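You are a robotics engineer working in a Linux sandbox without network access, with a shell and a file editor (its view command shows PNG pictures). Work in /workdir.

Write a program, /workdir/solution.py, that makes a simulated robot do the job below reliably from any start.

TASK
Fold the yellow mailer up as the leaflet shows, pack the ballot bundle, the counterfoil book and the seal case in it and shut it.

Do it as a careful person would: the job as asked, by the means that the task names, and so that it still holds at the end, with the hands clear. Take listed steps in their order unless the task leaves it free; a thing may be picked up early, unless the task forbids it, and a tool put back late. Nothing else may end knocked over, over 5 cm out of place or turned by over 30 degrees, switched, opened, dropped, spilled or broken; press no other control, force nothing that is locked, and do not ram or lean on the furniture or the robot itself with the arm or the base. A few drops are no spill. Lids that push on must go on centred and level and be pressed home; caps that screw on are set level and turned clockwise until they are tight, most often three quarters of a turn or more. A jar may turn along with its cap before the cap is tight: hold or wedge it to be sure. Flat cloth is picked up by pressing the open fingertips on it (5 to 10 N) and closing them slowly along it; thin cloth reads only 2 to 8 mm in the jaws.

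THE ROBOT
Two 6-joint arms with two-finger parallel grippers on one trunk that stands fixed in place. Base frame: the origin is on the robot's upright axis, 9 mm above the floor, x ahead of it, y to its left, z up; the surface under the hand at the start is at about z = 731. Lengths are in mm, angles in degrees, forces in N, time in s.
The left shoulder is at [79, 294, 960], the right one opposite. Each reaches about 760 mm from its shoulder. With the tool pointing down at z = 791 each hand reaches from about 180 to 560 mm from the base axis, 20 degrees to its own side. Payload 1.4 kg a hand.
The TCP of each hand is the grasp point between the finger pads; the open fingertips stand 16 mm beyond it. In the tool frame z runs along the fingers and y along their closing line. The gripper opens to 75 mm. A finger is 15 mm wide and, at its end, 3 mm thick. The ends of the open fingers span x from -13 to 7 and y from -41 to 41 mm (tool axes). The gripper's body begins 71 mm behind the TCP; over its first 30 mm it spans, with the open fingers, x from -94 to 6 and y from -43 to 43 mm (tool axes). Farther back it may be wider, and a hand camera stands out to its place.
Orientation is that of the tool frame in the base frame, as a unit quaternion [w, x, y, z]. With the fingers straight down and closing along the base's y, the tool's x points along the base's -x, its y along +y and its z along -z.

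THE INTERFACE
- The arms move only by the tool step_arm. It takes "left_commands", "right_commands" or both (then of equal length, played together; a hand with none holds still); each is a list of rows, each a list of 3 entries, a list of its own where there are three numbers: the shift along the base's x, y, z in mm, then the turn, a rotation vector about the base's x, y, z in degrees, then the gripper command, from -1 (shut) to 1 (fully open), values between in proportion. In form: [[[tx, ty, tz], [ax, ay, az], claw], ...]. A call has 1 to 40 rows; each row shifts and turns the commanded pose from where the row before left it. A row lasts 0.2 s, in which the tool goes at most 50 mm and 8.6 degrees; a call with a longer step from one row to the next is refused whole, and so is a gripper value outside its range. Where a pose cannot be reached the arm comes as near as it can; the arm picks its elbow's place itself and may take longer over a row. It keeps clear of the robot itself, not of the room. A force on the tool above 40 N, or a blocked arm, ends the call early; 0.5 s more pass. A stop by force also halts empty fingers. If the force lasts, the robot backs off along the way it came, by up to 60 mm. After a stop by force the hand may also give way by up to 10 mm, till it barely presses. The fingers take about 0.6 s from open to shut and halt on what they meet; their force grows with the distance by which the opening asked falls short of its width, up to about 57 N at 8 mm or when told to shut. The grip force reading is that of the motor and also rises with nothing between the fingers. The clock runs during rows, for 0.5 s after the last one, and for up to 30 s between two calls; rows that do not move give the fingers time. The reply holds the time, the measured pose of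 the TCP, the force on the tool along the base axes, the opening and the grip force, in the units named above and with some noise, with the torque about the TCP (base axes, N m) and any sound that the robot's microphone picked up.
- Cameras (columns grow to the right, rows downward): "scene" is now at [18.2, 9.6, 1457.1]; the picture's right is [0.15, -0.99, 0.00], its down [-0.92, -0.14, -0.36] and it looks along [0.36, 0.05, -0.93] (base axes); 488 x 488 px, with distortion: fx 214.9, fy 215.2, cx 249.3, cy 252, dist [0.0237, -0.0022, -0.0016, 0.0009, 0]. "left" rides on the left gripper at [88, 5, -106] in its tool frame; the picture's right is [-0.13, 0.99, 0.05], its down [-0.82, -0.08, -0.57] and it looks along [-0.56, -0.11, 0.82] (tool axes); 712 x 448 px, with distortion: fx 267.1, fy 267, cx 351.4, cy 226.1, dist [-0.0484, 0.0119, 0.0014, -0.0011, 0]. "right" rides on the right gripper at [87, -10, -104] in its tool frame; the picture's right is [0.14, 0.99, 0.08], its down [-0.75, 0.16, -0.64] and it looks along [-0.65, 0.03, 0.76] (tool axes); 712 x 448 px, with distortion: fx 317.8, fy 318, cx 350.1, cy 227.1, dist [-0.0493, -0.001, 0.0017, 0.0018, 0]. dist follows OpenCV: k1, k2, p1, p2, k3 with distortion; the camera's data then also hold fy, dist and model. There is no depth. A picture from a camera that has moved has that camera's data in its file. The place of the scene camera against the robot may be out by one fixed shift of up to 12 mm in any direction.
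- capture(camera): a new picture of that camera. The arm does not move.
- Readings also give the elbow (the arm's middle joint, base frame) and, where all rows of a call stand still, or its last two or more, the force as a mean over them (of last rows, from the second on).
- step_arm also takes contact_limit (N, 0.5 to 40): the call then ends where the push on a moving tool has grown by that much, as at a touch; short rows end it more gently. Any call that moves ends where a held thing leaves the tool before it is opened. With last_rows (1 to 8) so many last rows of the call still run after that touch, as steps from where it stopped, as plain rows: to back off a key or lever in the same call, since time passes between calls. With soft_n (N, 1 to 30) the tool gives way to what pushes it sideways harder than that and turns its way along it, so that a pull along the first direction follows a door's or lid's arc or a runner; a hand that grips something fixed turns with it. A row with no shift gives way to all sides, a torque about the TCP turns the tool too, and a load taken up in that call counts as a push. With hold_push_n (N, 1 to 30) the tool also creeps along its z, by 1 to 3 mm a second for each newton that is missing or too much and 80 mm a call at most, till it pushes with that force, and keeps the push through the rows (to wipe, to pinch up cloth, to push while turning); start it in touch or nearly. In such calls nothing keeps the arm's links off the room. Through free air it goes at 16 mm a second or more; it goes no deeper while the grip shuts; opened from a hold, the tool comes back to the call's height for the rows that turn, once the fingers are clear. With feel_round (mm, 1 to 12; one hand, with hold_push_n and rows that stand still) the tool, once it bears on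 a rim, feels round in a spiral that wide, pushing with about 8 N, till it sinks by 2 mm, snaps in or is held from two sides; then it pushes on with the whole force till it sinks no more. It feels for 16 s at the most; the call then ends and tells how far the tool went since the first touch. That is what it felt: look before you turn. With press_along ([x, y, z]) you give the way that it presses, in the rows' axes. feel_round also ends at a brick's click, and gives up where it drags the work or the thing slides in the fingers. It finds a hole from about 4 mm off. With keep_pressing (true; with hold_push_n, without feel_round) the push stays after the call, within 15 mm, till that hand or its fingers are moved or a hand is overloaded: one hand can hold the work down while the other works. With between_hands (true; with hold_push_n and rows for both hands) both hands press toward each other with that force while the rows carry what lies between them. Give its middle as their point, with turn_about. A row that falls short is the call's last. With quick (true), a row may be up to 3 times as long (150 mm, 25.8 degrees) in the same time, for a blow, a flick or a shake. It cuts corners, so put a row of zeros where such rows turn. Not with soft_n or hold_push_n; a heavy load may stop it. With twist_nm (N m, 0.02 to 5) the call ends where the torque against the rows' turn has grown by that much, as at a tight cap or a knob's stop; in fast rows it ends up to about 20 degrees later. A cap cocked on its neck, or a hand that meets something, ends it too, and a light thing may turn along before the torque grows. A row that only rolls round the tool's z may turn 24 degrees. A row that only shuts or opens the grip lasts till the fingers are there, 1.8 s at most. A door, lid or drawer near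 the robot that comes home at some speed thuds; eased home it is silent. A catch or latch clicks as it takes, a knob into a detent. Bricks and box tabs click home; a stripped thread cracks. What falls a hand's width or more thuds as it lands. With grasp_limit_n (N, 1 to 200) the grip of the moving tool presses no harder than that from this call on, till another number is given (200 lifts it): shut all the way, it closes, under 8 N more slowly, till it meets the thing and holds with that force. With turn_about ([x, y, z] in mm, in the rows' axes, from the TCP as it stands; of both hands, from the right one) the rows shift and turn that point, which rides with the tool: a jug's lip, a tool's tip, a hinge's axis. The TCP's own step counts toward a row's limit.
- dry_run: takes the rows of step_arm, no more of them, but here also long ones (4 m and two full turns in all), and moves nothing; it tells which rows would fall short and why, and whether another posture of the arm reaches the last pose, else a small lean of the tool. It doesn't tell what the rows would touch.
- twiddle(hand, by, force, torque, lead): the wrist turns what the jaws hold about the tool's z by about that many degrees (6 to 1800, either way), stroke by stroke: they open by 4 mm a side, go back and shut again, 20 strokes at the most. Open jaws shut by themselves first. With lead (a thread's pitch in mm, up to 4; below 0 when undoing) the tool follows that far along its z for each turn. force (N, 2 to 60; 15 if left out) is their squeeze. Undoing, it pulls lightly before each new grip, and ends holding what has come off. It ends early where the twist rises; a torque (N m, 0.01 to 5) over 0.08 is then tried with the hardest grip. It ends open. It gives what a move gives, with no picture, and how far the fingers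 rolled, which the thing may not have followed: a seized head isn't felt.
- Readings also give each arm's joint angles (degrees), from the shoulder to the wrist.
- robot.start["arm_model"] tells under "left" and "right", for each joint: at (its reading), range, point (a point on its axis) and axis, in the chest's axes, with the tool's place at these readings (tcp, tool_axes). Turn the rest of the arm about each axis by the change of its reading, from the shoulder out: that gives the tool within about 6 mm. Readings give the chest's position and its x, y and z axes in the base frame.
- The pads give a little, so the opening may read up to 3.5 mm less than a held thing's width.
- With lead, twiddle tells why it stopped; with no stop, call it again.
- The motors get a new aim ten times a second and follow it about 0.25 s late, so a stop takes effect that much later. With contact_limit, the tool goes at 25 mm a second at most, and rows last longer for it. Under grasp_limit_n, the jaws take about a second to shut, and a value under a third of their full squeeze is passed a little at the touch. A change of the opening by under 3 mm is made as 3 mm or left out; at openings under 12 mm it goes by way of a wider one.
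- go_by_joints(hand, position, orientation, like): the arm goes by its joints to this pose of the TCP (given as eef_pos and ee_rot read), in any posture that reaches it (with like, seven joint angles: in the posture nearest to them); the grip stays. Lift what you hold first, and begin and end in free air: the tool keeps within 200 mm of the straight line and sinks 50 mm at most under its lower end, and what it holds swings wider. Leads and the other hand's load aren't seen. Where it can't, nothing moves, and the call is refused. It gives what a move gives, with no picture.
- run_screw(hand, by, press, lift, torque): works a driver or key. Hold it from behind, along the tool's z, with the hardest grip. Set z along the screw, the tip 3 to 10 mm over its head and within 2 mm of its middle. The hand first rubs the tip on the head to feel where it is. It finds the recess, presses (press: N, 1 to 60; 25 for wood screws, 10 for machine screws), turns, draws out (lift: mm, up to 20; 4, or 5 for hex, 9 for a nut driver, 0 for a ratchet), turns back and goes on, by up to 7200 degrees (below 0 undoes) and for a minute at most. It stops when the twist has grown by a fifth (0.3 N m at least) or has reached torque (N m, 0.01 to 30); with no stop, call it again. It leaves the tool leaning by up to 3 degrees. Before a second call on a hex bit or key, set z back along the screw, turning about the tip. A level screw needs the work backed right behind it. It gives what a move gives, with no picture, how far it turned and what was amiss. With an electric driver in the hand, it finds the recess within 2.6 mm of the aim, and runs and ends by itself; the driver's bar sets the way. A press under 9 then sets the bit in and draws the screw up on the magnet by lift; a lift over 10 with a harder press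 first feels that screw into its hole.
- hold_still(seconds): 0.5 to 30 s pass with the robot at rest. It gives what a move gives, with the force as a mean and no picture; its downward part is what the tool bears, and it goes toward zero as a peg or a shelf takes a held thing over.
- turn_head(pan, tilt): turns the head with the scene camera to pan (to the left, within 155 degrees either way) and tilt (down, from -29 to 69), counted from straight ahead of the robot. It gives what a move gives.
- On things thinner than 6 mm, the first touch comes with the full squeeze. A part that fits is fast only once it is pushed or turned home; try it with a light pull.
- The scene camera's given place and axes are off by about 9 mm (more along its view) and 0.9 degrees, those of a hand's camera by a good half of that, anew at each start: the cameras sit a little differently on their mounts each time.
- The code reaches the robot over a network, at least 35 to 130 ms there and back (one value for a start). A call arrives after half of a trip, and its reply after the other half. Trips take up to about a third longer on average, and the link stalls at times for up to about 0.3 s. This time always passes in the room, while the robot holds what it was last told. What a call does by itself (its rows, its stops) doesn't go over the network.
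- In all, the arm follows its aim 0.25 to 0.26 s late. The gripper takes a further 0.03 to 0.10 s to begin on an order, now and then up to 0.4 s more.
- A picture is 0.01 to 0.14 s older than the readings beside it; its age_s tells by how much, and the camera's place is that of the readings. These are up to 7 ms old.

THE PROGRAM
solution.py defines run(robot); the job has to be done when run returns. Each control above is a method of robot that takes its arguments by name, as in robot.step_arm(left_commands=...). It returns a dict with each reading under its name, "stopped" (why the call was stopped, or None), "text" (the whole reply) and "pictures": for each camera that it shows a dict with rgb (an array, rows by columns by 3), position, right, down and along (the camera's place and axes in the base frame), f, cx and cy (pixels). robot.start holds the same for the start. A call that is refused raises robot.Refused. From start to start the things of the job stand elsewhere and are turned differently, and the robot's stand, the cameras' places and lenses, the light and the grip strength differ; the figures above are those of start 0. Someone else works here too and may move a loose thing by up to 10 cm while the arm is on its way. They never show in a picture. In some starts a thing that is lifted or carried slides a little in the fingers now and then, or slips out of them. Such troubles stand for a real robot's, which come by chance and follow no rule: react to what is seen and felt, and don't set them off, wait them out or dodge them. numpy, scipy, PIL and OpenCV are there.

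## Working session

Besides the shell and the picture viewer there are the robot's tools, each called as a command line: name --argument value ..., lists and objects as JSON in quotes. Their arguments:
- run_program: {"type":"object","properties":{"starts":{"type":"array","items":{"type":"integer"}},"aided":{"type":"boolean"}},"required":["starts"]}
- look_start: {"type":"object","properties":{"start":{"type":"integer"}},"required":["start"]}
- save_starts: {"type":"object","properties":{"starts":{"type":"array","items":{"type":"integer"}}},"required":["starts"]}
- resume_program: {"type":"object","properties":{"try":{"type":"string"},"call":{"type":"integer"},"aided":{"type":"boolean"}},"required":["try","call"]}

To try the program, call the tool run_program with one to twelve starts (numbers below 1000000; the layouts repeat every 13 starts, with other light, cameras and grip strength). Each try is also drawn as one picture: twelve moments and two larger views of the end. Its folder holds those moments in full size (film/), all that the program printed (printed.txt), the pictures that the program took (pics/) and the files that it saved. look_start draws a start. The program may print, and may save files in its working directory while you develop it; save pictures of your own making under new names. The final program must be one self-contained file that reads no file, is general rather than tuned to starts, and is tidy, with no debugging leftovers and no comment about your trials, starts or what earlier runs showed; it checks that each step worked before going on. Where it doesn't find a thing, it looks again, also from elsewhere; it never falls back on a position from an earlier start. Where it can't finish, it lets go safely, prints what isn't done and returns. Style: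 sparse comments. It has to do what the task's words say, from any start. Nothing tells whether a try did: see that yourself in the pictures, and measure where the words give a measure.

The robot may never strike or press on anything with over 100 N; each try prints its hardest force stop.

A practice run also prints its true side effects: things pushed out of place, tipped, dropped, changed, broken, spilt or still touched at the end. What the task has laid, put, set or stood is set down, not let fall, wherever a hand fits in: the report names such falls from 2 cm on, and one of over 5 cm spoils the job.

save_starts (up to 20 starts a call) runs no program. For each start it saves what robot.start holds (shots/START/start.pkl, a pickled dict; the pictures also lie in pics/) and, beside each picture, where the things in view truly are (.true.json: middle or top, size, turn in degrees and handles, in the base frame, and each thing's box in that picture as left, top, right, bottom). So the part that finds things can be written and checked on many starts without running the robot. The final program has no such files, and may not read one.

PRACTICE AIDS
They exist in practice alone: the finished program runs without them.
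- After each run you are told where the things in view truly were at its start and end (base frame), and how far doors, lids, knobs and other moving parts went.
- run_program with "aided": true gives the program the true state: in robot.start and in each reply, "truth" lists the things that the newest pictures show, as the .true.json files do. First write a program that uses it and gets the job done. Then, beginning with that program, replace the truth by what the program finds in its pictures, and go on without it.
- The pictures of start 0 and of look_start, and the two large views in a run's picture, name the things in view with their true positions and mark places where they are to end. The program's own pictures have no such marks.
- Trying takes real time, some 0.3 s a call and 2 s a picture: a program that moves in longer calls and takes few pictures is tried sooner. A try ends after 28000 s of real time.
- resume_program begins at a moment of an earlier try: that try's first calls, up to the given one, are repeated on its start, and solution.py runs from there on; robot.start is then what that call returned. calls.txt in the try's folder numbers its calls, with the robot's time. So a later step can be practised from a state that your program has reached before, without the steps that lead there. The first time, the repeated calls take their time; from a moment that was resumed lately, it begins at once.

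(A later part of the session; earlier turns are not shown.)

run_program --starts '[1,2,3,4,5,6,7,21,48,10,11,12]' --aided true

```text
start 1: the program ran to its end; ended at 32 s after 34 calls; force stops 0; side effects: none; picture: runs/069_start1/film.png
truly, at the start (base frame, mm): yellow mailer middle [393.0, -127.0, 733.0], turned -87.0 degrees; ballot bundle middle [598.0, 215.0, 739.0], turned 31.0 degrees; yellow mailer inside top [397.0, -127.0, 734.0], turned -87.0 degrees; counterfoil book middle [619.0, 84.0, 739.0], turned -165.0 degrees; seal case middle [498.0, -422.0, 739.0], turned -43.0 degrees; yellow mailer front wall middle [290.0, -132.0, 733.0], turned to 0.0 degrees (shut 90.0, open 0.0); yellow mailer right front ear middle [298.0, -267.0, 733.0], turned to -0.0 degrees (shut 90.0, open 0.0); yellow mailer right outer wall middle [400.0, -272.0, 733.0], turned to -0.0 degrees (shut 90.0, open 0.0); yellow mailer right wall top middle [402.0, -312.0, 733.0], turned to 0.0 degrees (shut 90.0, open 0.0); yellow mailer back wall middle [496.0, -122.0, 733.0], turned to -0.0 degrees (shut 90.0, open 0.0); yellow mailer right back ear middle [501.0, -257.0, 733.0], turned to 0.0 degrees (shut 90.0, open 0.0); yellow mailer right inner wall middle [404.0, -351.0, 733.0], turned to 0.0 degrees (shut 90.0, open 0.0); yellow mailer left front ear middle [285.0, 3.0, 733.0], turned to -0.0 degrees (shut 90.0, open 0.0); yellow mailer left outer wall middle [386.0, 18.0, 733.0], turned to 0.0 degrees (shut 90.0, open 0.0); yellow mailer left back ear middle [488.0, 13.0, 733.0], turned to 0.0 degrees (shut 90.0, open 0.0); yellow mailer left wall top middle [384.0, 58.0, 733.0], turned to 0.0 degrees (shut 90.0, open 0.0)
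truly, at the end (base frame, mm): yellow mailer middle [393.0, -127.0, 733.0], turned -87.0 degrees; ballot bundle middle [598.0, 215.0, 739.0], turned 31.0 degrees; yellow mailer inside top [397.0, -127.0, 734.0], turned -87.0 degrees; counterfoil book middle [619.0, 84.0, 739.0], turned -165.0 degrees; seal case middle [498.0, -422.0, 739.0], turned -43.0 degrees; yellow mailer right outer wall middle [400.0, -272.0, 733.0], turned to -0.0 degrees (shut 90.0, open 0.0); yellow mailer right front ear middle [298.0, -267.0, 733.0], turned to -0.0 degrees (shut 90.0, open 0.0); yellow mailer right wall top middle [402.0, -312.0, 733.0], turned to 0.0 degrees (shut 90.0, open 0.0); yellow mailer right inner wall middle [404.0, -351.0, 733.0], turned to 0.0 degrees (shut 90.0, open 0.0); yellow mailer front wall middle [290.0, -132.0, 733.0], turned to 0.0 degrees (shut 90.0, open 0.0); yellow mailer right back ear middle [501.0, -257.0, 733.0], turned to 0.0 degrees (shut 90.0, open 0.0); yellow mailer left inner wall middle [383.0, 97.0, 733.0], turned to 0.0 degrees (shut 90.0, open 0.0); yellow mailer back wall middle [496.0, -122.0, 733.0], turned to -0.0 degrees (shut 90.0, open 0.0); yellow mailer left wall top middle [384.0, 58.0, 733.0], turned to 0.0 degrees (shut 90.0, open 0.0); yellow mailer left outer wall middle [386.0, 18.0, 733.0], turned to 0.0 degrees (shut 90.0, open 0.0); yellow mailer right lid wing middle [604.0, -242.0, 733.0], turned to 0.0 degrees (shut 90.0, open 0.0)
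truly, parts that move: yellow mailer front wall turns from 90 (shut) to 0 (open) degrees: 0 at the start, 0 to 0 on the way, 0 at the end; yellow mailer right front ear turns from 90 (shut) to 0 (open) degrees: -0 at the start, -0 to -0 on the way, -0 at the end; yellow mailer right outer wall turns from 90 (shut) to 0 (open) degrees: -0 at the start, -0 to -0 on the way, -0 at the end; yellow mailer right wall top turns from 90 (shut) to 0 (open) degrees: 0 at the start, 0 to 0 on the way, 0 at the end; yellow mailer back wall turns from 90 (shut) to 0 (open) degrees: -0 at the start, -0 to -0 on the way, -0 at the end; yellow mailer right back ear turns from 90 (shut) to 0 (open) degrees: 0 at the start, 0 to 0 on the way, 0 at the end; yellow mailer right inner wall turns from 90 (shut) to 0 (open) degrees: 0 at the start, 0 to 0 on the way, 0 at the end; yellow mailer left front ear turns from 90 (shut) to 0 (open) degrees: -0 at the start, -0 to -0 on the way, -0 at the end

start 2: the program ran to its end; ended at 34 s after 34 calls; force stops 0; side effects: none; picture: runs/069_start2/film.png
truly, at the start (base frame, mm): yellow mailer middle [405.0, 147.0, 744.0], turned -83.0 degrees; ballot bundle middle [606.0, 421.0, 750.0], turned 79.0 degrees; yellow mailer inside top [409.0, 148.0, 745.0], turned -83.0 degrees; counterfoil book middle [472.0, -287.0, 750.0], turned -18.0 degrees; seal case middle [417.0, 557.0, 750.0], turned -45.0 degrees; yellow mailer right front ear middle [319.0, 2.0, 744.0], turned to -0.0 degrees (shut 90.0, open 0.0); yellow mailer left wall top middle [384.0, 331.0, 744.0], turned to 0.0 degrees (shut 90.0, open 0.0); yellow mailer front wall middle [303.0, 136.0, 744.0], turned to 0.0 degrees (shut 90.0, open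 0.0); yellow mailer left inner wall middle [379.0, 370.0, 744.0], turned to 0.0 degrees (shut 90.0, open 0.0); yellow mailer left outer wall middle [388.0, 291.0, 744.0], turned to 0.0 degrees (shut 90.0, open 0.0); yellow mailer left front ear middle [288.0, 270.0, 744.0], turned to -0.0 degrees (shut 90.0, open 0.0); yellow mailer right outer wall middle [422.0, 3.0, 744.0], turned to -0.0 degrees (shut 90.0, open 0.0); yellow mailer right wall top middle [426.0, -36.0, 744.0], turned to 0.0 degrees (shut 90.0, open 0.0); yellow mailer right inner wall middle [431.0, -75.0, 744.0], turned to 0.0 degrees (shut 90.0, open 0.0); yellow mailer left back ear middle [490.0, 293.0, 744.0], turned to 0.0 degrees (shut 90.0, open 0.0); yellow mailer right back ear middle [521.0, 25.0, 744.0], turned to 0.0 degrees (shut 90.0, open 0.0)
truly, at the end (base frame, mm): yellow mailer middle [405.0, 147.0, 744.0], turned -83.0 degrees; ballot bundle middle [606.0, 421.0, 750.0], turned 79.0 degrees; yellow mailer inside top [409.0, 148.0, 745.0], turned -83.0 degrees; counterfoil book middle [472.0, -287.0, 750.0], turned -18.0 degrees; seal case middle [417.0, 557.0, 750.0], turned -45.0 degrees; yellow mailer left outer wall middle [388.0, 291.0, 744.0], turned to 0.0 degrees (shut 90.0, open 0.0); yellow mailer left front ear middle [288.0, 270.0, 744.0], turned to -0.0 degrees (shut 90.0, open 0.0); yellow mailer left wall top middle [384.0, 331.0, 744.0], turned to 0.0 degrees (shut 90.0, open 0.0); yellow mailer front wall middle [303.0, 136.0, 744.0], turned to 0.0 degrees (shut 90.0, open 0.0); yellow mailer left inner wall middle [379.0, 370.0, 744.0], turned to 0.0 degrees (shut 90.0, open 0.0); yellow mailer left back ear middle [490.0, 293.0, 744.0], turned to 0.0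 degrees (shut 90.0, open 0.0); yellow mailer back wall middle [507.0, 159.0, 744.0], turned to -0.0 degrees (shut 90.0, open 0.0); yellow mailer right inner wall middle [431.0, -75.0, 744.0], turned to 0.0 degrees (shut 90.0, open 0.0); yellow mailer right wall top middle [426.0, -36.0, 744.0], turned to 0.0 degrees (shut 90.0, open 0.0); yellow mailer left lid wing middle [594.0, 295.0, 744.0], turned to 0.0 degrees (shut 90.0, open 0.0); yellow mailer right front ear middle [319.0, 2.0, 744.0], turned to -0.0 degrees (shut 90.0, open 0.0)
truly, parts that move: yellow mailer right front ear turns from 90 (shut) to 0 (open) degrees: -0 at the start, -0 to -0 on the way, -0 at the end; yellow mailer left wall top turns from 90 (shut) to 0 (open) degrees: 0 at the start, 0 to 0 on the way, 0 at the end; yellow mailer front wall turns from 90 (shut) to 0 (open) degrees: 0 at the start, 0 to 0 on the way, 0 at the end; yellow mailer left inner wall turns from 90 (shut) to 0 (open) degrees: 0 at the start, 0 to 0 on the way, 0 at the end; yellow mailer left outer wall turns from 90 (shut) to 0 (open) degrees: 0 at the start, 0 to 0 on the way, 0 at the end; yellow mailer left front ear turns from 90 (shut) to 0 (open) degrees: -0 at the start, -0 to -0 on the way, -0 at the end; yellow mailer right outer wall turns from 90 (shut) to 0 (open) degrees: -0 at the start, -0 to -0 on the way, -0 at the end; yellow mailer right wall top turns from 90 (shut) to 0 (open) degrees: 0 at the start, 0 to 0 on the way, 0 at the end

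start 3: the program ran to its end; ended at 32 s after 34 calls; force stops 0; side effects: none; picture: runs/069_start3/film.png
truly, at the start (base frame, mm): yellow mailer middle [409.0, -86.0, 747.0], turned -80.0 degrees; ballot bundle middle [350.0, 406.0, 753.0], turned 54.0 degrees; yellow mailer inside top [413.0, -85.0, 748.0], turned -80.0 degrees; counterfoil book middle [287.0, -505.0, 753.0], turned 94.0 degrees; seal case middle [588.0, 281.0, 753.0], turned 7.0 degrees; yellow mailer front wall middle [308.0, -103.0, 747.0], turned to 0.0 degrees (shut 90.0, open 0.0); yellow mailer right front ear middle [332.0, -236.0, 747.0], turned to -0.0 degrees (shut 90.0, open 0.0); yellow mailer left inner wall middle [371.0, 135.0, 747.0], turned to 0.0 degrees (shut 90.0, open 0.0); yellow mailer left wall top middle [377.0, 96.0, 747.0], turned to 0.0 degrees (shut 90.0, open 0.0); yellow mailer left front ear middle [286.0, 30.0, 747.0], turned to -0.0 degrees (shut 90.0, open 0.0); yellow mailer left outer wall middle [384.0, 57.0, 747.0], turned to 0.0 degrees (shut 90.0, open 0.0); yellow mailer right outer wall middle [433.0, -229.0, 747.0], turned to -0.0 degrees (shut 90.0, open 0.0); yellow mailer right wall top middle [440.0, -268.0, 747.0], turned to 0.0 degrees (shut 90.0, open 0.0); yellow mailer right inner wall middle [447.0, -307.0, 747.0], turned to 0.0 degrees (shut 90.0, open 0.0); yellow mailer left back ear middle [486.0, 65.0, 747.0], turned to 0.0 degrees (shut 90.0, open 0.0); yellow mailer back wall middle [511.0, -68.0, 747.0], turned to -0.0 degrees (shut 90.0, open 0.0)
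truly, at the end (base frame, mm): yellow mailer middle [409.0, -86.0, 747.0], turned -80.0 degrees; ballot bundle middle [350.0, 406.0, 753.0], turned 54.0 degrees; yellow mailer inside top [413.0, -85.0, 748.0], turned -80.0 degrees; counterfoil book middle [287.0, -505.0, 753.0], turned 94.0 degrees; seal case middle [588.0, 281.0, 753.0], turned 7.0 degrees; yellow mailer right front ear middle [332.0, -236.0, 747.0], turned to -0.0 degrees (shut 90.0, open 0.0); yellow mailer right outer wall middle [433.0, -229.0, 747.0], turned to -0.0 degrees (shut 90.0, open 0.0); yellow mailer right wall top middle [440.0, -268.0, 747.0], turned to 0.0 degrees (shut 90.0, open 0.0); yellow mailer left inner wall middle [371.0, 135.0, 747.0], turned to 0.0 degrees (shut 90.0, open 0.0); yellow mailer right inner wall middle [447.0, -307.0, 747.0], turned to 0.0 degrees (shut 90.0, open 0.0); yellow mailer left wall top middle [377.0, 96.0, 747.0], turned to 0.0 degrees (shut 90.0, open 0.0); yellow mailer front wall middle [308.0, -103.0, 747.0], turned to 0.0 degrees (shut 90.0, open 0.0); yellow mailer right back ear middle [532.0, -202.0, 747.0], turned to 0.0 degrees (shut 90.0, open 0.0); yellow mailer left outer wall middle [384.0, 57.0, 747.0], turned to 0.0 degrees (shut 90.0, open 0.0); yellow mailer left back ear middle [486.0, 65.0, 747.0], turned to 0.0 degrees (shut 90.0, open 0.0); yellow mailer left front ear middle [286.0, 30.0, 747.0], turned to -0.0 degrees (shut 90.0, open 0.0)
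truly, parts that move: yellow mailer front wall turns from 90 (shut) to 0 (open) degrees: 0 at the start, 0 to 0 on the way, 0 at the end; yellow mailer right front ear turns from 90 (shut) to 0 (open) degrees: -0 at the start, -0 to -0 on the way, -0 at the end; yellow mailer left inner wall turns from 90 (shut) to 0 (open) degrees: 0 at the start, 0 to 0 on the way, 0 at the end; yellow mailer left wall top turns from 90 (shut) to 0 (open) degrees: 0 at the start, 0 to 0 on the way, 0 at the end; yellow mailer left front ear turns from 90 (shut) to 0 (open) degrees: -0 at the start, -0 to -0 on the way, -0 at the end; yellow mailer left outer wall turns from 90 (shut) to 0 (open) degrees: 0 at the start, 0 to 0 on the way, 0 at the end; yellow mailer right outer wall turns from 90 (shut) to 0 (open) degrees: -0 at the start, -0 to -0 on the way, -0 at the end; yellow mailer right wall top turns from 90 (shut) to 0 (open) degrees: 0 at the start, 0 to 0 on the way, 0 at the end

start 4: the program ran to its end; ended at 32 s after 34 calls; force stops 0; side effects: none; picture: runs/069_start4/film.png
truly, at the start (base frame, mm): yellow mailer middle [328.0, 6.0, 737.0], turned -83.0 degrees; ballot bundle middle [310.0, 371.0, 743.0], turned 10.0 degrees; yellow mailer inside top [332.0, 6.0, 738.0], turned -83.0 degrees; counterfoil book middle [461.0, -371.0, 743.0], turned 94.0 degrees; seal case middle [419.0, 287.0, 743.0], turned 99.0 degrees; yellow mailer left wall top middle [306.0, 189.0, 737.0], turned to 0.0 degrees (shut 90.0, open 0.0); yellow mailer left inner wall middle [302.0, 228.0, 737.0], turned to 0.0 degrees (shut 90.0, open 0.0); yellow mailer left outer wall middle [311.0, 150.0, 737.0], turned to 0.0 degrees (shut 90.0, open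 0.0); yellow mailer right outer wall middle [345.0, -138.0, 737.0], turned to -0.0 degrees (shut 90.0, open 0.0); yellow mailer left back ear middle [413.0, 152.0, 737.0], turned to 0.0 degrees (shut 90.0, open 0.0); yellow mailer right wall top middle [350.0, -178.0, 737.0], turned to 0.0 degrees (shut 90.0, open 0.0); yellow mailer right front ear middle [243.0, -140.0, 737.0], turned to -0.0 degrees (shut 90.0, open 0.0); yellow mailer front wall middle [226.0, -6.0, 737.0], turned to 0.0 degrees (shut 90.0, open 0.0); yellow mailer right back ear middle [445.0, -116.0, 737.0], turned to 0.0 degrees (shut 90.0, open 0.0); yellow mailer back wall middle [431.0, 18.0, 737.0], turned to -0.0 degrees (shut 90.0, open 0.0); yellow mailer right inner wall middle [355.0, -217.0, 737.0], turned to 0.0 degrees (shut 90.0, open 0.0)
truly, at the end (base frame, mm): yellow mailer middle [328.0, 6.0, 737.0], turned -83.0 degrees; ballot bundle middle [310.0, 371.0, 743.0], turned 10.0 degrees; yellow mailer inside top [332.0, 6.0, 738.0], turned -83.0 degrees; counterfoil book middle [461.0, -371.0, 743.0], turned 94.0 degrees; seal case middle [419.0, 287.0, 743.0], turned 99.0 degrees; yellow mailer right inner wall middle [355.0, -217.0, 737.0], turned to 0.0 degrees (shut 90.0, open 0.0); yellow mailer right wall top middle [350.0, -178.0, 737.0], turned to 0.0 degrees (shut 90.0, open 0.0); yellow mailer left inner wall middle [302.0, 228.0, 737.0], turned to 0.0 degrees (shut 90.0, open 0.0); yellow mailer left wall top middle [306.0, 189.0, 737.0], turned to 0.0 degrees (shut 90.0, open 0.0); yellow mailer right outer wall middle [345.0, -138.0, 737.0], turned to -0.0 degrees (shut 90.0, open 0.0); yellow mailer left back ear middle [413.0, 152.0, 737.0], turned to 0.0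 degrees (shut 90.0, open 0.0); yellow mailer left outer wall middle [311.0, 150.0, 737.0], turned to 0.0 degrees (shut 90.0, open 0.0); yellow mailer right back ear middle [445.0, -116.0, 737.0], turned to 0.0 degrees (shut 90.0, open 0.0); yellow mailer right front ear middle [243.0, -140.0, 737.0], turned to -0.0 degrees (shut 90.0, open 0.0); yellow mailer left lid wing middle [517.0, 154.0, 737.0], turned to 0.0 degrees (shut 90.0, open 0.0); yellow mailer left front ear middle [211.0, 128.0, 737.0], turned to -0.0 degrees (shut 90.0, open 0.0)
truly, parts that move: yellow mailer left wall top turns from 90 (shut) to 0 (open) degrees: 0 at the start, 0 to 0 on the way, 0 at the end; yellow mailer left inner wall turns from 90 (shut) to 0 (open) degrees: 0 at the start, 0 to 0 on the way, 0 at the end; yellow mailer left outer wall turns from 90 (shut) to 0 (open) degrees: 0 at the start, 0 to 0 on the way, 0 at the end; yellow mailer right outer wall turns from 90 (shut) to 0 (open) degrees: -0 at the start, -0 to -0 on the way, -0 at the end; yellow mailer left back ear turns from 90 (shut) to 0 (open) degrees: 0 at the start, 0 to 0 on the way, 0 at the end; yellow mailer right wall top turns from 90 (shut) to 0 (open) degrees: 0 at the start, 0 to 0 on the way, 0 at the end; yellow mailer right front ear turns from 90 (shut) to 0 (open) degrees: -0 at the start, -0 to -0 on the way, -0 at the end; yellow mailer front wall turns from 90 (shut) to 0 (open) degrees: 0 at the start, 0 to 0 on the way, 0 at the end

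start 5: the program ran to its end; ended at 33 s after 34 calls; force stops 0; side effects: none; picture: runs/069_start5/film.png
truly, at the start (base frame, mm): yellow mailer middle [403.0, -46.0, 748.0], turned -87.0 degrees; ballot bundle middle [501.0, 243.0, 755.0], turned -57.0 degrees; yellow mailer inside top [407.0, -45.0, 750.0], turned -87.0 degrees; counterfoil book middle [681.0, 256.0, 755.0], turned 109.0 degrees; seal case middle [340.0, -484.0, 755.0], turned 71.0 degrees; yellow mailer left front ear middle [295.0, 84.0, 748.0], turned to -0.0 degrees (shut 90.0, open 0.0); yellow mailer right front ear middle [308.0, -186.0, 748.0], turned to -0.0 degrees (shut 90.0, open 0.0); yellow mailer right outer wall middle [410.0, -190.0, 748.0], turned to 0.0 degrees (shut 90.0, open 0.0); yellow mailer right wall top middle [412.0, -230.0, 748.0], turned to 0.0 degrees (shut 90.0, open 0.0); yellow mailer left outer wall middle [396.0, 99.0, 748.0], turned to 0.0 degrees (shut 90.0, open 0.0); yellow mailer left wall top middle [394.0, 139.0, 748.0], turned to 0.0 degrees (shut 90.0, open 0.0); yellow mailer right inner wall middle [414.0, -270.0, 748.0], turned to 0.0 degrees (shut 90.0, open 0.0); yellow mailer left inner wall middle [392.0, 178.0, 748.0], turned to 0.0 degrees (shut 90.0, open 0.0); yellow mailer front wall middle [300.0, -51.0, 748.0], turned to 0.0 degrees (shut 90.0, open 0.0); yellow mailer right back ear middle [511.0, -175.0, 748.0], turned to 0.0 degrees (shut 90.0, open 0.0); yellow mailer left back ear middle [498.0, 94.0, 748.0], turned to 0.0 degrees (shut 90.0, open 0.0)
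truly, at the end (base frame, mm): yellow mailer middle [403.0, -46.0, 748.0], turned -87.0 degrees; ballot bundle middle [501.0, 243.0, 755.0], turned -57.0 degrees; yellow mailer inside top [407.0, -45.0, 750.0], turned -87.0 degrees; counterfoil book middle [681.0, 256.0, 755.0], turned 109.0 degrees; seal case middle [340.0, -484.0, 755.0], turned 71.0 degrees; yellow mailer right wall top middle [412.0, -230.0, 748.0], turned to 0.0 degrees (shut 90.0, open 0.0); yellow mailer right inner wall middle [414.0, -270.0, 748.0], turned to 0.0 degrees (shut 90.0, open 0.0); yellow mailer right outer wall middle [410.0, -190.0, 748.0], turned to 0.0 degrees (shut 90.0, open 0.0); yellow mailer right front ear middle [308.0, -186.0, 748.0], turned to -0.0 degrees (shut 90.0, open 0.0); yellow mailer left inner wall middle [392.0, 178.0, 748.0], turned to 0.0 degrees (shut 90.0, open 0.0); yellow mailer left wall top middle [394.0, 139.0, 748.0], turned to 0.0 degrees (shut 90.0, open 0.0); yellow mailer left outer wall middle [396.0, 99.0, 748.0], turned to 0.0 degrees (shut 90.0, open 0.0); yellow mailer right back ear middle [511.0, -175.0, 748.0], turned to 0.0 degrees (shut 90.0, open 0.0); yellow mailer left front ear middle [295.0, 84.0, 748.0], turned to -0.0 degrees (shut 90.0, open 0.0); yellow mailer front wall middle [300.0, -51.0, 748.0], turned to 0.0 degrees (shut 90.0, open 0.0); yellow mailer left back ear middle [498.0, 94.0, 748.0], turned to 0.0 degrees (shut 90.0, open 0.0)
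truly, parts that move: yellow mailer left front ear turns from 90 (shut) to 0 (open) degrees: -0 at the start, -0 to -0 on the way, -0 at the end; yellow mailer right front ear turns from 90 (shut) to 0 (open) degrees: -0 at the start, -0 to -0 on the way, -0 at the end; yellow mailer right outer wall turns from 90 (shut) to 0 (open) degrees: 0 at the start, 0 to 0 on the way, 0 at the end; yellow mailer right wall top turns from 90 (shut) to 0 (open) degrees: 0 at the start, 0 to 0 on the way, 0 at the end; yellow mailer left outer wall turns from 90 (shut) to 0 (open) degrees: 0 at the start, 0 to 0 on the way, 0 at the end; yellow mailer left wall top turns from 90 (shut) to 0 (open) degrees: 0 at the start, 0 to 0 on the way, 0 at the end; yellow mailer right inner wall turns from 90 (shut) to 0 (open) degrees: 0 at the start, 0 to 0 on the way, 0 at the end; yellow mailer left inner wall turns from 90 (shut) to 0 (open) degrees: 0 at the start, 0 to 0 on the way, 0 at the end

start 6: the program ran to its end; ended at 34 s after 34 calls; force stops 0; side effects: none; picture: runs/069_start6/film.png
truly, at the start (base frame, mm): yellow mailer middle [305.0, -95.0, 751.0], turned -77.0 degrees; ballot bundle middle [440.0, 167.0, 758.0], turned -73.0 degrees; yellow mailer inside top [309.0, -94.0, 753.0], turned -77.0 degrees; counterfoil book middle [233.0, 263.0, 758.0], turned -50.0 degrees; seal case middle [394.0, -409.0, 758.0], turned -104.0 degrees; yellow mailer right outer wall middle [337.0, -236.0, 751.0], turned to -0.0 degrees (shut 90.0, open 0.0); yellow mailer right wall top middle [346.0, -275.0, 751.0], turned to 0.0 degrees (shut 90.0, open 0.0); yellow mailer left wall top middle [264.0, 85.0, 751.0], turned to 0.0 degrees (shut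 90.0, open 0.0); yellow mailer left inner wall middle [256.0, 124.0, 751.0], turned to 0.0 degrees (shut 90.0, open 0.0); yellow mailer left outer wall middle [273.0, 47.0, 751.0], turned to 0.0 degrees (shut 90.0, open 0.0); yellow mailer left back ear middle [374.0, 59.0, 751.0], turned to 0.0 degrees (shut 90.0, open 0.0); yellow mailer right inner wall middle [354.0, -313.0, 751.0], turned to 0.0 degrees (shut 90.0, open 0.0); yellow mailer right front ear middle [236.0, -249.0, 751.0], turned to -0.0 degrees (shut 90.0, open 0.0); yellow mailer right back ear middle [434.0, -204.0, 751.0], turned to 0.0 degrees (shut 90.0, open 0.0); yellow mailer front wall middle [205.0, -117.0, 751.0], turned to 0.0 degrees (shut 90.0, open 0.0); yellow mailer left lid wing middle [478.0, 72.0, 751.0], turned to 0.0 degrees (shut 90.0, open 0.0)
truly, at the end (base frame, mm): yellow mailer middle [305.0, -95.0, 751.0], turned -77.0 degrees; ballot bundle middle [440.0, 167.0, 758.0], turned -73.0 degrees; yellow mailer inside top [309.0, -94.0, 753.0], turned -77.0 degrees; counterfoil book middle [233.0, 263.0, 758.0], turned -50.0 degrees; seal case middle [394.0, -409.0, 758.0], turned -104.0 degrees; yellow mailer right outer wall middle [337.0, -236.0, 751.0], turned to -0.0 degrees (shut 90.0, open 0.0); yellow mailer right wall top middle [346.0, -275.0, 751.0], turned to 0.0 degrees (shut 90.0, open 0.0); yellow mailer right inner wall middle [354.0, -313.0, 751.0], turned to 0.0 degrees (shut 90.0, open 0.0); yellow mailer right back ear middle [434.0, -204.0, 751.0], turned to 0.0 degrees (shut 90.0, open 0.0); yellow mailer right front ear middle [236.0, -249.0, 751.0], turned to -0.0 degrees (shut 90.0, open 0.0); yellow mailer left inner wall middle [256.0, 124.0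, 751.0], turned to 0.0 degrees (shut 90.0, open 0.0); yellow mailer back wall middle [406.0, -72.0, 751.0], turned to -0.0 degrees (shut 90.0, open 0.0); yellow mailer right lid wing middle [533.0, -171.0, 751.0], turned to 0.0 degrees (shut 90.0, open 0.0); yellow mailer left back ear middle [374.0, 59.0, 751.0], turned to 0.0 degrees (shut 90.0, open 0.0); yellow mailer left wall top middle [264.0, 85.0, 751.0], turned to 0.0 degrees (shut 90.0, open 0.0); yellow mailer front wall middle [205.0, -117.0, 751.0], turned to 0.0 degrees (shut 90.0, open 0.0)
truly, parts that move: yellow mailer right outer wall turns from 90 (shut) to 0 (open) degrees: -0 at the start, -0 to -0 on the way, -0 at the end; yellow mailer right wall top turns from 90 (shut) to 0 (open) degrees: 0 at the start, 0 to 0 on the way, 0 at the end; yellow mailer left wall top turns from 90 (shut) to 0 (open) degrees: 0 at the start, 0 to 0 on the way, 0 at the end; yellow mailer left inner wall turns from 90 (shut) to 0 (open) degrees: 0 at the start, 0 to 0 on the way, 0 at the end; yellow mailer left outer wall turns from 90 (shut) to 0 (open) degrees: 0 at the start, 0 to 0 on the way, 0 at the end; yellow mailer left back ear turns from 90 (shut) to 0 (open) degrees: 0 at the start, 0 to 0 on the way, 0 at the end; yellow mailer right inner wall turns from 90 (shut) to 0 (open) degrees: 0 at the start, 0 to 0 on the way, 0 at the end; yellow mailer right front ear turns from 90 (shut) to 0 (open) degrees: -0 at the start, -0 to -0 on the way, -0 at the end

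start 7: the program ran to its end; ended at 33 s after 34 calls; force stops 0; side effects: none; picture: runs/069_start7/film.png
truly, at the start (base frame, mm): yellow mailer middle [408.0, 133.0, 742.0], turned -112.0 degrees; ballot bundle middle [374.0, -290.0, 749.0], turned 0.0 degrees; yellow mailer inside top [411.0, 132.0, 744.0], turned -112.0 degrees; counterfoil book middle [297.0, 485.0, 749.0], turned 135.0 degrees; seal case middle [449.0, 475.0, 749.0], turned -91.0 degrees; yellow mailer right wall top middle [338.0, -38.0, 742.0], turned to 0.0 degrees (shut 90.0, open 0.0); yellow mailer right front ear middle [262.0, 47.0, 742.0], turned to -0.0 degrees (shut 90.0, open 0.0); yellow mailer right inner wall middle [323.0, -74.0, 742.0], turned to 0.0 degrees (shut 90.0, open 0.0); yellow mailer right outer wall middle [353.0, -1.0, 742.0], turned to -0.0 degrees (shut 90.0, open 0.0); yellow mailer right back ear middle [451.0, -30.0, 742.0], turned to 0.0 degrees (shut 90.0, open 0.0); yellow mailer left front ear middle [365.0, 297.0, 742.0], turned to -0.0 degrees (shut 90.0, open 0.0); yellow mailer front wall middle [312.0, 172.0, 742.0], turned to 0.0 degrees (shut 90.0, open 0.0); yellow mailer back wall middle [503.0, 94.0, 742.0], turned to -0.0 degrees (shut 90.0, open 0.0); yellow mailer left outer wall middle [462.0, 267.0, 742.0], turned to 0.0 degrees (shut 90.0, open 0.0); yellow mailer left wall top middle [478.0, 304.0, 742.0], turned to 0.0 degrees (shut 90.0, open 0.0); yellow mailer right lid wing middle [550.0, -60.0, 742.0], turned to 0.0 degrees (shut 90.0, open 0.0)
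truly, at the end (base frame, mm): yellow mailer middle [408.0, 133.0, 742.0], turned -112.0 degrees; ballot bundle middle [374.0, -290.0, 749.0], turned 0.0 degrees; yellow mailer inside top [411.0, 132.0, 744.0], turned -112.0 degrees; counterfoil book middle [297.0, 485.0, 749.0], turned 135.0 degrees; seal case middle [449.0, 475.0, 749.0], turned -91.0 degrees; yellow mailer left front ear middle [365.0, 297.0, 742.0], turned to -0.0 degrees (shut 90.0, open 0.0); yellow mailer front wall middle [312.0, 172.0, 742.0], turned to 0.0 degrees (shut 90.0, open 0.0); yellow mailer left outer wall middle [462.0, 267.0, 742.0], turned to 0.0 degrees (shut 90.0, open 0.0); yellow mailer left wall top middle [478.0, 304.0, 742.0], turned to 0.0 degrees (shut 90.0, open 0.0); yellow mailer left inner wall middle [492.0, 341.0, 742.0], turned to 0.0 degrees (shut 90.0, open 0.0); yellow mailer right inner wall middle [323.0, -74.0, 742.0], turned to 0.0 degrees (shut 90.0, open 0.0); yellow mailer left back ear middle [553.0, 220.0, 742.0], turned to 0.0 degrees (shut 90.0, open 0.0); yellow mailer right wall top middle [338.0, -38.0, 742.0], turned to 0.0 degrees (shut 90.0, open 0.0); yellow mailer back wall middle [503.0, 94.0, 742.0], turned to -0.0 degrees (shut 90.0, open 0.0); yellow mailer right front ear middle [262.0, 47.0, 742.0], turned to -0.0 degrees (shut 90.0, open 0.0); yellow mailer right back ear middle [451.0, -30.0, 742.0], turned to 0.0 degrees (shut 90.0, open 0.0)
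truly, parts that move: yellow mailer right wall top turns from 90 (shut) to 0 (open) degrees: 0 at the start, 0 to 0 on the way, 0 at the end; yellow mailer right front ear turns from 90 (shut) to 0 (open) degrees: -0 at the start, -0 to -0 on the way, -0 at the end; yellow mailer right inner wall turns from 90 (shut) to 0 (open) degrees: 0 at the start, 0 to 0 on the way, 0 at the end; yellow mailer right outer wall turns from 90 (shut) to 0 (open) degrees: -0 at the start, -0 to -0 on the way, -0 at the end; yellow mailer right back ear turns from 90 (shut) to 0 (open) degrees: 0 at the start, 0 to 0 on the way, 0 at the end; yellow mailer left front ear turns from 90 (shut) to 0 (open) degrees: -0 at the start, -0 to -0 on the way, -0 at the end; yellow mailer front wall turns from 90 (shut) to 0 (open) degrees: 0 at the start, 0 to 0 on the way, 0 at the end; yellow mailer back wall turns from 90 (shut) to 0 (open) degrees: -0 at the start, -0 to -0 on the way, -0 at the end

start 21: the program ran to its end; ended at 32 s after 34 calls; force stops 0; side effects: none; picture: runs/069_start21/film.png
truly, at the start (base frame, mm): yellow mailer middle [413.0, 3.0, 743.0], turned -59.0 degrees; ballot bundle middle [379.0, -323.0, 749.0], turned -178.0 degrees; yellow mailer inside top [416.0, 5.0, 744.0], turned -59.0 degrees; counterfoil book middle [446.0, 327.0, 749.0], turned 106.0 degrees; seal case middle [653.0, 295.0, 749.0], turned 177.0 degrees; yellow mailer front wall middle [325.0, -50.0, 743.0], turned to 0.0 degrees (shut 90.0, open 0.0); yellow mailer left front ear middle [256.0, 66.0, 743.0], turned to -0.0 degrees (shut 90.0, open 0.0); yellow mailer left inner wall middle [297.0, 195.0, 743.0], turned to 0.0 degrees (shut 90.0,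 open 0.0); yellow mailer left wall top middle [317.0, 161.0, 743.0], turned to 0.0 degrees (shut 90.0, open 0.0); yellow mailer right front ear middle [396.0, -165.0, 743.0], turned to -0.0 degrees (shut 90.0, open 0.0); yellow mailer left outer wall middle [338.0, 127.0, 743.0], turned to 0.0 degrees (shut 90.0, open 0.0); yellow mailer left back ear middle [430.0, 171.0, 743.0], turned to 0.0 degrees (shut 90.0, open 0.0); yellow mailer right outer wall middle [488.0, -121.0, 743.0], turned to 0.0 degrees (shut 90.0, open 0.0); yellow mailer left lid wing middle [524.0, 215.0, 743.0], turned to 0.0 degrees (shut 90.0, open 0.0); yellow mailer right wall top middle [509.0, -155.0, 743.0], turned to 0.0 degrees (shut 90.0, open 0.0); yellow mailer back wall middle [501.0, 56.0, 743.0], turned to -0.0 degrees (shut 90.0, open 0.0)
truly, at the end (base frame, mm): yellow mailer middle [413.0, 3.0, 743.0], turned -59.0 degrees; ballot bundle middle [379.0, -323.0, 749.0], turned -178.0 degrees; yellow mailer inside top [416.0, 5.0, 744.0], turned -59.0 degrees; counterfoil book middle [446.0, 327.0, 749.0], turned 106.0 degrees; seal case middle [653.0, 295.0, 749.0], turned 177.0 degrees; yellow mailer left inner wall middle [297.0, 195.0, 743.0], turned to 0.0 degrees (shut 90.0, open 0.0); yellow mailer right front ear middle [396.0, -165.0, 743.0], turned to -0.0 degrees (shut 90.0, open 0.0); yellow mailer left wall top middle [317.0, 161.0, 743.0], turned to 0.0 degrees (shut 90.0, open 0.0); yellow mailer left back ear middle [430.0, 171.0, 743.0], turned to 0.0 degrees (shut 90.0, open 0.0); yellow mailer left outer wall middle [338.0, 127.0, 743.0], turned to 0.0 degrees (shut 90.0, open 0.0); yellow mailer left lid wing middle [524.0, 215.0, 743.0], turned to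 0.0 degrees (shut 90.0, open 0.0); yellow mailer right wall top middle [509.0, -155.0, 743.0], turned to 0.0 degrees (shut 90.0, open 0.0); yellow mailer right outer wall middle [488.0, -121.0, 743.0], turned to 0.0 degrees (shut 90.0, open 0.0); yellow mailer right inner wall middle [529.0, -189.0, 743.0], turned to 0.0 degrees (shut 90.0, open 0.0); yellow mailer front wall middle [325.0, -50.0, 743.0], turned to 0.0 degrees (shut 90.0, open 0.0); yellow mailer left front ear middle [256.0, 66.0, 743.0], turned to -0.0 degrees (shut 90.0, open 0.0)
truly, parts that move: yellow mailer front wall turns from 90 (shut) to 0 (open) degrees: 0 at the start, 0 to 0 on the way, 0 at the end; yellow mailer left front ear turns from 90 (shut) to 0 (open) degrees: -0 at the start, -0 to -0 on the way, -0 at the end; yellow mailer left inner wall turns from 90 (shut) to 0 (open) degrees: 0 at the start, 0 to 0 on the way, 0 at the end; yellow mailer left wall top turns from 90 (shut) to 0 (open) degrees: 0 at the start, 0 to 0 on the way, 0 at the end; yellow mailer right front ear turns from 90 (shut) to 0 (open) degrees: -0 at the start, -0 to -0 on the way, -0 at the end; yellow mailer left outer wall turns from 90 (shut) to 0 (open) degrees: 0 at the start, 0 to 0 on the way, 0 at the end; yellow mailer left back ear turns from 90 (shut) to 0 (open) degrees: 0 at the start, 0 to 0 on the way, 0 at the end; yellow mailer right outer wall turns from 90 (shut) to 0 (open) degrees: 0 at the start, 0 to 0 on the way, 0 at the end

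start 48: the program ran to its end; ended at 32 s after 34 calls; force stops 0; side effects: none; picture: runs/069_start48/film.png
truly, at the start (base frame, mm): yellow mailer middle [422.0, -108.0, 749.0], turned 27.0 degrees; ballot bundle middle [462.0, 487.0, 756.0], turned -72.0 degrees; yellow mailer inside top [420.0, -105.0, 751.0], turned 27.0 degrees; counterfoil book middle [482.0, -340.0, 756.0], turned -23.0 degrees; seal case middle [609.0, 348.0, 756.0], turned -116.0 degrees; yellow mailer left front ear middle [346.0, -259.0, 749.0], turned to -0.0 degrees (shut 90.0, open 0.0); yellow mailer left inner wall middle [221.0, -208.0, 749.0], turned to 0.0 degrees (shut 90.0, open 0.0); yellow mailer left wall top middle [256.0, -191.0, 749.0], turned to 0.0 degrees (shut 90.0, open 0.0); yellow mailer left outer wall middle [292.0, -173.0, 749.0], turned to -0.0 degrees (shut 90.0, open 0.0); yellow mailer tuck flap middle [287.0, 162.0, 749.0], turned to -0.0 degrees (shut 90.0, open 0.0); yellow mailer front wall middle [468.0, -200.0, 749.0], turned to 0.0 degrees (shut 90.0, open 0.0); yellow mailer left back ear middle [255.0, -78.0, 749.0], turned to 0.0 degrees (shut 90.0, open 0.0)
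truly, at the end (base frame, mm): yellow mailer middle [422.0, -108.0, 749.0], turned 27.0 degrees; ballot bundle middle [462.0, 487.0, 756.0], turned -72.0 degrees; yellow mailer inside top [420.0, -105.0, 751.0], turned 27.0 degrees; counterfoil book middle [482.0, -340.0, 756.0], turned -23.0 degrees; seal case middle [609.0, 348.0, 756.0], turned -116.0 degrees; yellow mailer left front ear middle [346.0, -259.0, 749.0], turned to -0.0 degrees (shut 90.0, open 0.0); yellow mailer left outer wall middle [292.0, -173.0, 749.0], turned to -0.0 degrees (shut 90.0, open 0.0); yellow mailer tuck flap middle [287.0, 162.0, 749.0], turned to -0.0 degrees (shut 90.0, open 0.0); yellow mailer front wall middle [468.0, -200.0, 749.0], turned to 0.0 degrees (shut 90.0, open 0.0); yellow mailer left wall top middle [256.0, -191.0, 749.0], turned to 0.0 degrees (shut 90.0, open 0.0); yellow mailer right lid wing middle [442.0, 131.0, 749.0], turned to 0.0 degrees (shut 90.0, open 0.0); yellow mailer left inner wall middle [221.0, -208.0, 749.0], turned to 0.0 degrees (shut 90.0, open 0.0); yellow mailer lid middle [330.0, 75.0, 749.0], turned to -0.0 degrees (shut 90.0, open 0.0); yellow mailer left back ear middle [255.0, -78.0, 749.0], turned to 0.0 degrees (shut 90.0, open 0.0); yellow mailer back wall middle [376.0, -16.0, 749.0], turned to -0.0 degrees (shut 90.0, open 0.0); yellow mailer right back ear middle [497.0, 43.0, 749.0], turned to 0.0 degrees (shut 90.0, open 0.0)
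truly, parts that move: yellow mailer left front ear turns from 90 (shut) to 0 (open) degrees: -0 at the start, -0 to -0 on the way, -0 at the end; yellow mailer left inner wall turns from 90 (shut) to 0 (open) degrees: 0 at the start, 0 to 0 on the way, 0 at the end; yellow mailer left wall top turns from 90 (shut) to 0 (open) degrees: 0 at the start, 0 to 0 on the way, 0 at the end; yellow mailer left outer wall turns from 90 (shut) to 0 (open) degrees: -0 at the start, -0 to -0 on the way, -0 at the end; yellow mailer tuck flap turns from 90 (shut) to 0 (open) degrees: -0 at the start, -0 to -0 on the way, -0 at the end; yellow mailer front wall turns from 90 (shut) to 0 (open) degrees: 0 at the start, 0 to 0 on the way, 0 at the end; yellow mailer left back ear turns from 90 (shut) to 0 (open) degrees: 0 at the start, 0 to 0 on the way, 0 at the end; yellow mailer right lid wing turns from 90 (shut) to 0 (open) degrees: 0 at the start, 0 to 0 on the way, 0 at the end

start 10: the program ran to its end; ended at 35 s after 34 calls; force stops 0; side effects: none; picture: runs/069_start10/film.png
truly, at the start (base frame, mm): yellow mailer middle [423.0, 74.0, 742.0], turned 138.0 degrees; ballot bundle middle [580.0, 318.0, 749.0], turned 157.0 degrees; yellow mailer inside top [420.0, 71.0, 744.0], turned 138.0 degrees; counterfoil book middle [425.0, -389.0, 749.0], turned -175.0 degrees; seal case middle [436.0, 374.0, 749.0], turned 131.0 degrees; yellow mailer lid middle [285.0, -77.0, 742.0], turned to -0.0 degrees (shut 90.0, open 0.0); yellow mailer right lid wing middle [193.0, 6.0, 742.0], turned to 0.0 degrees (shut 90.0, open 0.0); yellow mailer back wall middle [353.0, -2.0, 742.0], turned to -0.0 degrees (shut 90.0, open 0.0); yellow mailer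 right back ear middle [254.0, 90.0, 742.0], turned to 0.0 degrees (shut 90.0, open 0.0); yellow mailer tuck flap middle [220.0, -150.0, 742.0], turned to -0.0 degrees (shut 90.0, open 0.0); yellow mailer left lid wing middle [377.0, -161.0, 742.0], turned to 0.0 degrees (shut 90.0, open 0.0); yellow mailer left back ear middle [455.0, -92.0, 742.0], turned to 0.0 degrees (shut 90.0, open 0.0); yellow mailer right outer wall middle [315.0, 172.0, 742.0], turned to -0.0 degrees (shut 90.0, open 0.0); yellow mailer right wall top middle [286.0, 198.0, 742.0], turned to 0.0 degrees (shut 90.0, open 0.0); yellow mailer right inner wall middle [256.0, 225.0, 742.0], turned to 0.0 degrees (shut 90.0, open 0.0); yellow mailer left outer wall middle [530.0, -23.0, 742.0], turned to -0.0 degrees (shut 90.0, open 0.0)
truly, at the end (base frame, mm): yellow mailer middle [423.0, 74.0, 742.0], turned 138.0 degrees; ballot bundle middle [580.0, 318.0, 749.0], turned 157.0 degrees; yellow mailer inside top [420.0, 71.0, 744.0], turned 138.0 degrees; counterfoil book middle [425.0, -389.0, 749.0], turned -175.0 degrees; seal case middle [436.0, 374.0, 749.0], turned 131.0 degrees; yellow mailer right front ear middle [391.0, 240.0, 742.0], turned to -0.0 degrees (shut 90.0, open 0.0); yellow mailer right outer wall middle [315.0, 172.0, 742.0], turned to -0.0 degrees (shut 90.0, open 0.0); yellow mailer left lid wing middle [377.0, -161.0, 742.0], turned to 0.0 degrees (shut 90.0, open 0.0); yellow mailer right wall top middle [286.0, 198.0, 742.0], turned to 0.0 degrees (shut 90.0, open 0.0); yellow mailer right inner wall middle [256.0, 225.0, 742.0], turned to 0.0 degrees (shut 90.0, open 0.0); yellow mailer front wall middle [492.0, 151.0, 742.0], turned to 0.0 degrees (shut 90.0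, open 0.0); yellow mailer tuck flap middle [220.0, -150.0, 742.0], turned to -0.0 degrees (shut 90.0, open 0.0); yellow mailer left back ear middle [455.0, -92.0, 742.0], turned to 0.0 degrees (shut 90.0, open 0.0); yellow mailer lid middle [285.0, -77.0, 742.0], turned to -0.0 degrees (shut 90.0, open 0.0); yellow mailer right back ear middle [254.0, 90.0, 742.0], turned to 0.0 degrees (shut 90.0, open 0.0); yellow mailer back wall middle [353.0, -2.0, 742.0], turned to -0.0 degrees (shut 90.0, open 0.0)
truly, parts that move: yellow mailer lid turns from 90 (shut) to 0 (open) degrees: -0 at the start, -0 to -0 on the way, -0 at the end; yellow mailer right lid wing turns from 90 (shut) to 0 (open) degrees: 0 at the start, 0 to 0 on the way, 0 at the end; yellow mailer back wall turns from 90 (shut) to 0 (open) degrees: -0 at the start, -0 to -0 on the way, -0 at the end; yellow mailer right back ear turns from 90 (shut) to 0 (open) degrees: 0 at the start, 0 to 0 on the way, 0 at the end; yellow mailer tuck flap turns from 90 (shut) to 0 (open) degrees: -0 at the start, -0 to -0 on the way, -0 at the end; yellow mailer left lid wing turns from 90 (shut) to 0 (open) degrees: 0 at the start, 0 to 0 on the way, 0 at the end; yellow mailer left back ear turns from 90 (shut) to 0 (open) degrees: 0 at the start, 0 to 0 on the way, 0 at the end; yellow mailer right outer wall turns from 90 (shut) to 0 (open) degrees: -0 at the start, -0 to -0 on the way, -0 at the end

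start 11: the program ran to its end; ended at 34 s after 34 calls; force stops 0; side effects: none; picture: runs/069_start11/film.png
truly, at the start (base frame, mm): yellow mailer middle [418.0, 143.0, 738.0], turned -169.0 degrees; ballot bundle middle [547.0, 353.0, 744.0], turned -20.0 degrees; yellow mailer inside top [419.0, 139.0, 739.0], turned -169.0 degrees; counterfoil book middle [367.0, -268.0, 744.0], turned -141.0 degrees; seal case middle [372.0, 339.0, 744.0], turned 107.0 degrees; yellow mailer right back ear middle [305.0, 18.0, 738.0], turned to 0.0 degrees (shut 90.0, open 0.0); yellow mailer right front ear middle [266.0, 217.0, 738.0], turned to -0.0 degrees (shut 90.0, open 0.0); yellow mailer right lid wing middle [335.0, -82.0, 738.0], turned to 0.0 degrees (shut 90.0, open 0.0); yellow mailer right wall top middle [237.0, 108.0, 738.0], turned to 0.0 degrees (shut 90.0, open 0.0); yellow mailer right outer wall middle [276.0, 115.0, 738.0], turned to -0.0 degrees (shut 90.0, open 0.0); yellow mailer front wall middle [398.0, 244.0, 738.0], turned to 0.0 degrees (shut 90.0, open 0.0); yellow mailer right inner wall middle [198.0, 100.0, 738.0], turned to 0.0 degrees (shut 90.0, open 0.0); yellow mailer back wall middle [438.0, 42.0, 738.0], turned to -0.0 degrees (shut 90.0, open 0.0); yellow mailer lid middle [457.0, -57.0, 738.0], turned to 0.0 degrees (shut 90.0, open 0.0); yellow mailer left front ear middle [531.0, 269.0, 738.0], turned to -0.0 degrees (shut 90.0, open 0.0); yellow mailer tuck flap middle [476.0, -153.0, 738.0], turned to -0.0 degrees (shut 90.0, open 0.0)
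truly, at the end (base frame, mm): yellow mailer middle [418.0, 143.0, 738.0], turned -169.0 degrees; ballot bundle middle [547.0, 353.0, 744.0], turned -20.0 degrees; yellow mailer inside top [419.0, 139.0, 739.0], turned -169.0 degrees; counterfoil book middle [367.0, -268.0, 744.0], turned -141.0 degrees; seal case middle [372.0, 339.0, 744.0], turned 107.0 degrees; yellow mailer front wall middle [398.0, 244.0, 738.0], turned to 0.0 degrees (shut 90.0, open 0.0); yellow mailer right front ear middle [266.0, 217.0, 738.0], turned to -0.0 degrees (shut 90.0, open 0.0); yellow mailer tuck flap middle [476.0, -153.0, 738.0], turned to -0.0 degrees (shut 90.0, open 0.0); yellow mailer right outer wall middle [276.0, 115.0, 738.0], turned to -0.0 degrees (shut 90.0, open 0.0); yellow mailer right lid wing middle [335.0, -82.0, 738.0], turned to 0.0 degrees (shut 90.0, open 0.0); yellow mailer left front ear middle [531.0, 269.0, 738.0], turned to -0.0 degrees (shut 90.0, open 0.0); yellow mailer right wall top middle [237.0, 108.0, 738.0], turned to 0.0 degrees (shut 90.0, open 0.0); yellow mailer lid middle [457.0, -57.0, 738.0], turned to 0.0 degrees (shut 90.0, open 0.0); yellow mailer left outer wall middle [560.0, 171.0, 738.0], turned to 0.0 degrees (shut 90.0, open 0.0); yellow mailer back wall middle [438.0, 42.0, 738.0], turned to -0.0 degrees (shut 90.0, open 0.0); yellow mailer right inner wall middle [198.0, 100.0, 738.0], turned to 0.0 degrees (shut 90.0, open 0.0)
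truly, parts that move: yellow mailer right back ear turns from 90 (shut) to 0 (open) degrees: 0 at the start, 0 to 0 on the way, 0 at the end; yellow mailer right front ear turns from 90 (shut) to 0 (open) degrees: -0 at the start, -0 to -0 on the way, -0 at the end; yellow mailer right lid wing turns from 90 (shut) to 0 (open) degrees: 0 at the start, 0 to 0 on the way, 0 at the end; yellow mailer right wall top turns from 90 (shut) to 0 (open) degrees: 0 at the start, 0 to 0 on the way, 0 at the end; yellow mailer right outer wall turns from 90 (shut) to 0 (open) degrees: -0 at the start, -0 to -0 on the way, -0 at the end; yellow mailer front wall turns from 90 (shut) to 0 (open) degrees: 0 at the start, 0 to 0 on the way, 0 at the end; yellow mailer right inner wall turns from 90 (shut) to 0 (open) degrees: 0 at the start, 0 to 0 on the way, 0 at the end; yellow mailer back wall turns from 90 (shut) to 0 (open) degrees: -0 at the start, -0 to -0 on the way, -0 at the end

start 12: the program ran to its end; ended at 32 s after 34 calls; force stops 0; side effects: none; picture: runs/069_start12/film.png
truly, at the start (base frame, mm): yellow mailer middle [477.0, 59.0, 751.0], turned -179.0 degrees; ballot bundle middle [525.0, -356.0, 757.0], turned -140.0 degrees; yellow mailer inside top [477.0, 55.0, 752.0], turned -179.0 degrees; counterfoil book middle [527.0, 286.0, 757.0], turned 53.0 degrees; seal case middle [451.0, 454.0, 757.0], turned -140.0 degrees; yellow mailer right back ear middle [343.0, -44.0, 751.0], turned to 0.0 degrees (shut 90.0, open 0.0); yellow mailer right inner wall middle [253.0, 57.0, 751.0], turned to 0.0 degrees (shut 90.0, open 0.0); yellow mailer right wall top middle [292.0, 57.0, 751.0], turned to 0.0 degrees (shut 90.0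, open 0.0); yellow mailer right outer wall middle [332.0, 58.0, 751.0], turned to -0.0 degrees (shut 90.0, open 0.0); yellow mailer right lid wing middle [355.0, -147.0, 751.0], turned to 0.0 degrees (shut 90.0, open 0.0); yellow mailer back wall middle [478.0, -44.0, 751.0], turned to -0.0 degrees (shut 90.0, open 0.0); yellow mailer right front ear middle [341.0, 160.0, 751.0], turned to -0.0 degrees (shut 90.0, open 0.0); yellow mailer lid middle [479.0, -145.0, 751.0], turned to 0.0 degrees (shut 90.0, open 0.0); yellow mailer tuck flap middle [481.0, -243.0, 751.0], turned to -0.0 degrees (shut 90.0, open 0.0); yellow mailer front wall middle [476.0, 162.0, 751.0], turned to 0.0 degrees (shut 90.0, open 0.0); yellow mailer left back ear middle [613.0, -41.0, 751.0], turned to 0.0 degrees (shut 90.0, open 0.0)
truly, at the end (base frame, mm): yellow mailer middle [477.0, 59.0, 751.0], turned -179.0 degrees; ballot bundle middle [525.0, -356.0, 757.0], turned -140.0 degrees; yellow mailer inside top [477.0, 55.0, 752.0], turned -179.0 degrees; counterfoil book middle [527.0, 286.0, 757.0], turned 53.0 degrees; seal case middle [451.0, 454.0, 757.0], turned -140.0 degrees; yellow mailer right front ear middle [341.0, 160.0, 751.0], turned to -0.0 degrees (shut 90.0, open 0.0); yellow mailer right lid wing middle [355.0, -147.0, 751.0], turned to 0.0 degrees (shut 90.0, open 0.0); yellow mailer tuck flap middle [481.0, -243.0, 751.0], turned to -0.0 degrees (shut 90.0, open 0.0); yellow mailer front wall middle [476.0, 162.0, 751.0], turned to 0.0 degrees (shut 90.0, open 0.0); yellow mailer lid middle [479.0, -145.0, 751.0], turned to 0.0 degrees (shut 90.0, open 0.0); yellow mailer right outer wall middle [332.0, 58.0, 751.0], turned to -0.0 degrees (shut 90.0, open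 0.0); yellow mailer right back ear middle [343.0, -44.0, 751.0], turned to 0.0 degrees (shut 90.0, open 0.0); yellow mailer right wall top middle [292.0, 57.0, 751.0], turned to 0.0 degrees (shut 90.0, open 0.0); yellow mailer right inner wall middle [253.0, 57.0, 751.0], turned to 0.0 degrees (shut 90.0, open 0.0); yellow mailer back wall middle [478.0, -44.0, 751.0], turned to -0.0 degrees (shut 90.0, open 0.0); yellow mailer left lid wing middle [604.0, -144.0, 751.0], turned to 0.0 degrees (shut 90.0, open 0.0)
truly, parts that move: yellow mailer right back ear turns from 90 (shut) to 0 (open) degrees: 0 at the start, 0 to 0 on the way, 0 at the end; yellow mailer right inner wall turns from 90 (shut) to 0 (open) degrees: 0 at the start, 0 to 0 on the way, 0 at the end; yellow mailer right wall top turns from 90 (shut) to 0 (open) degrees: 0 at the start, 0 to 0 on the way, 0 at the end; yellow mailer right outer wall turns from 90 (shut) to 0 (open) degrees: -0 at the start, -0 to -0 on the way, -0 at the end; yellow mailer right lid wing turns from 90 (shut) to 0 (open) degrees: 0 at the start, 0 to 0 on the way, 0 at the end; yellow mailer back wall turns from 90 (shut) to 0 (open) degrees: -0 at the start, -0 to -0 on the way, -0 at the end; yellow mailer right front ear turns from 90 (shut) to 0 (open) degrees: -0 at the start, -0 to -0 on the way, -0 at the end; yellow mailer lid turns from 90 (shut) to 0 (open) degrees: 0 at the start, 0 to 0 on the way, 0 at the end
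```

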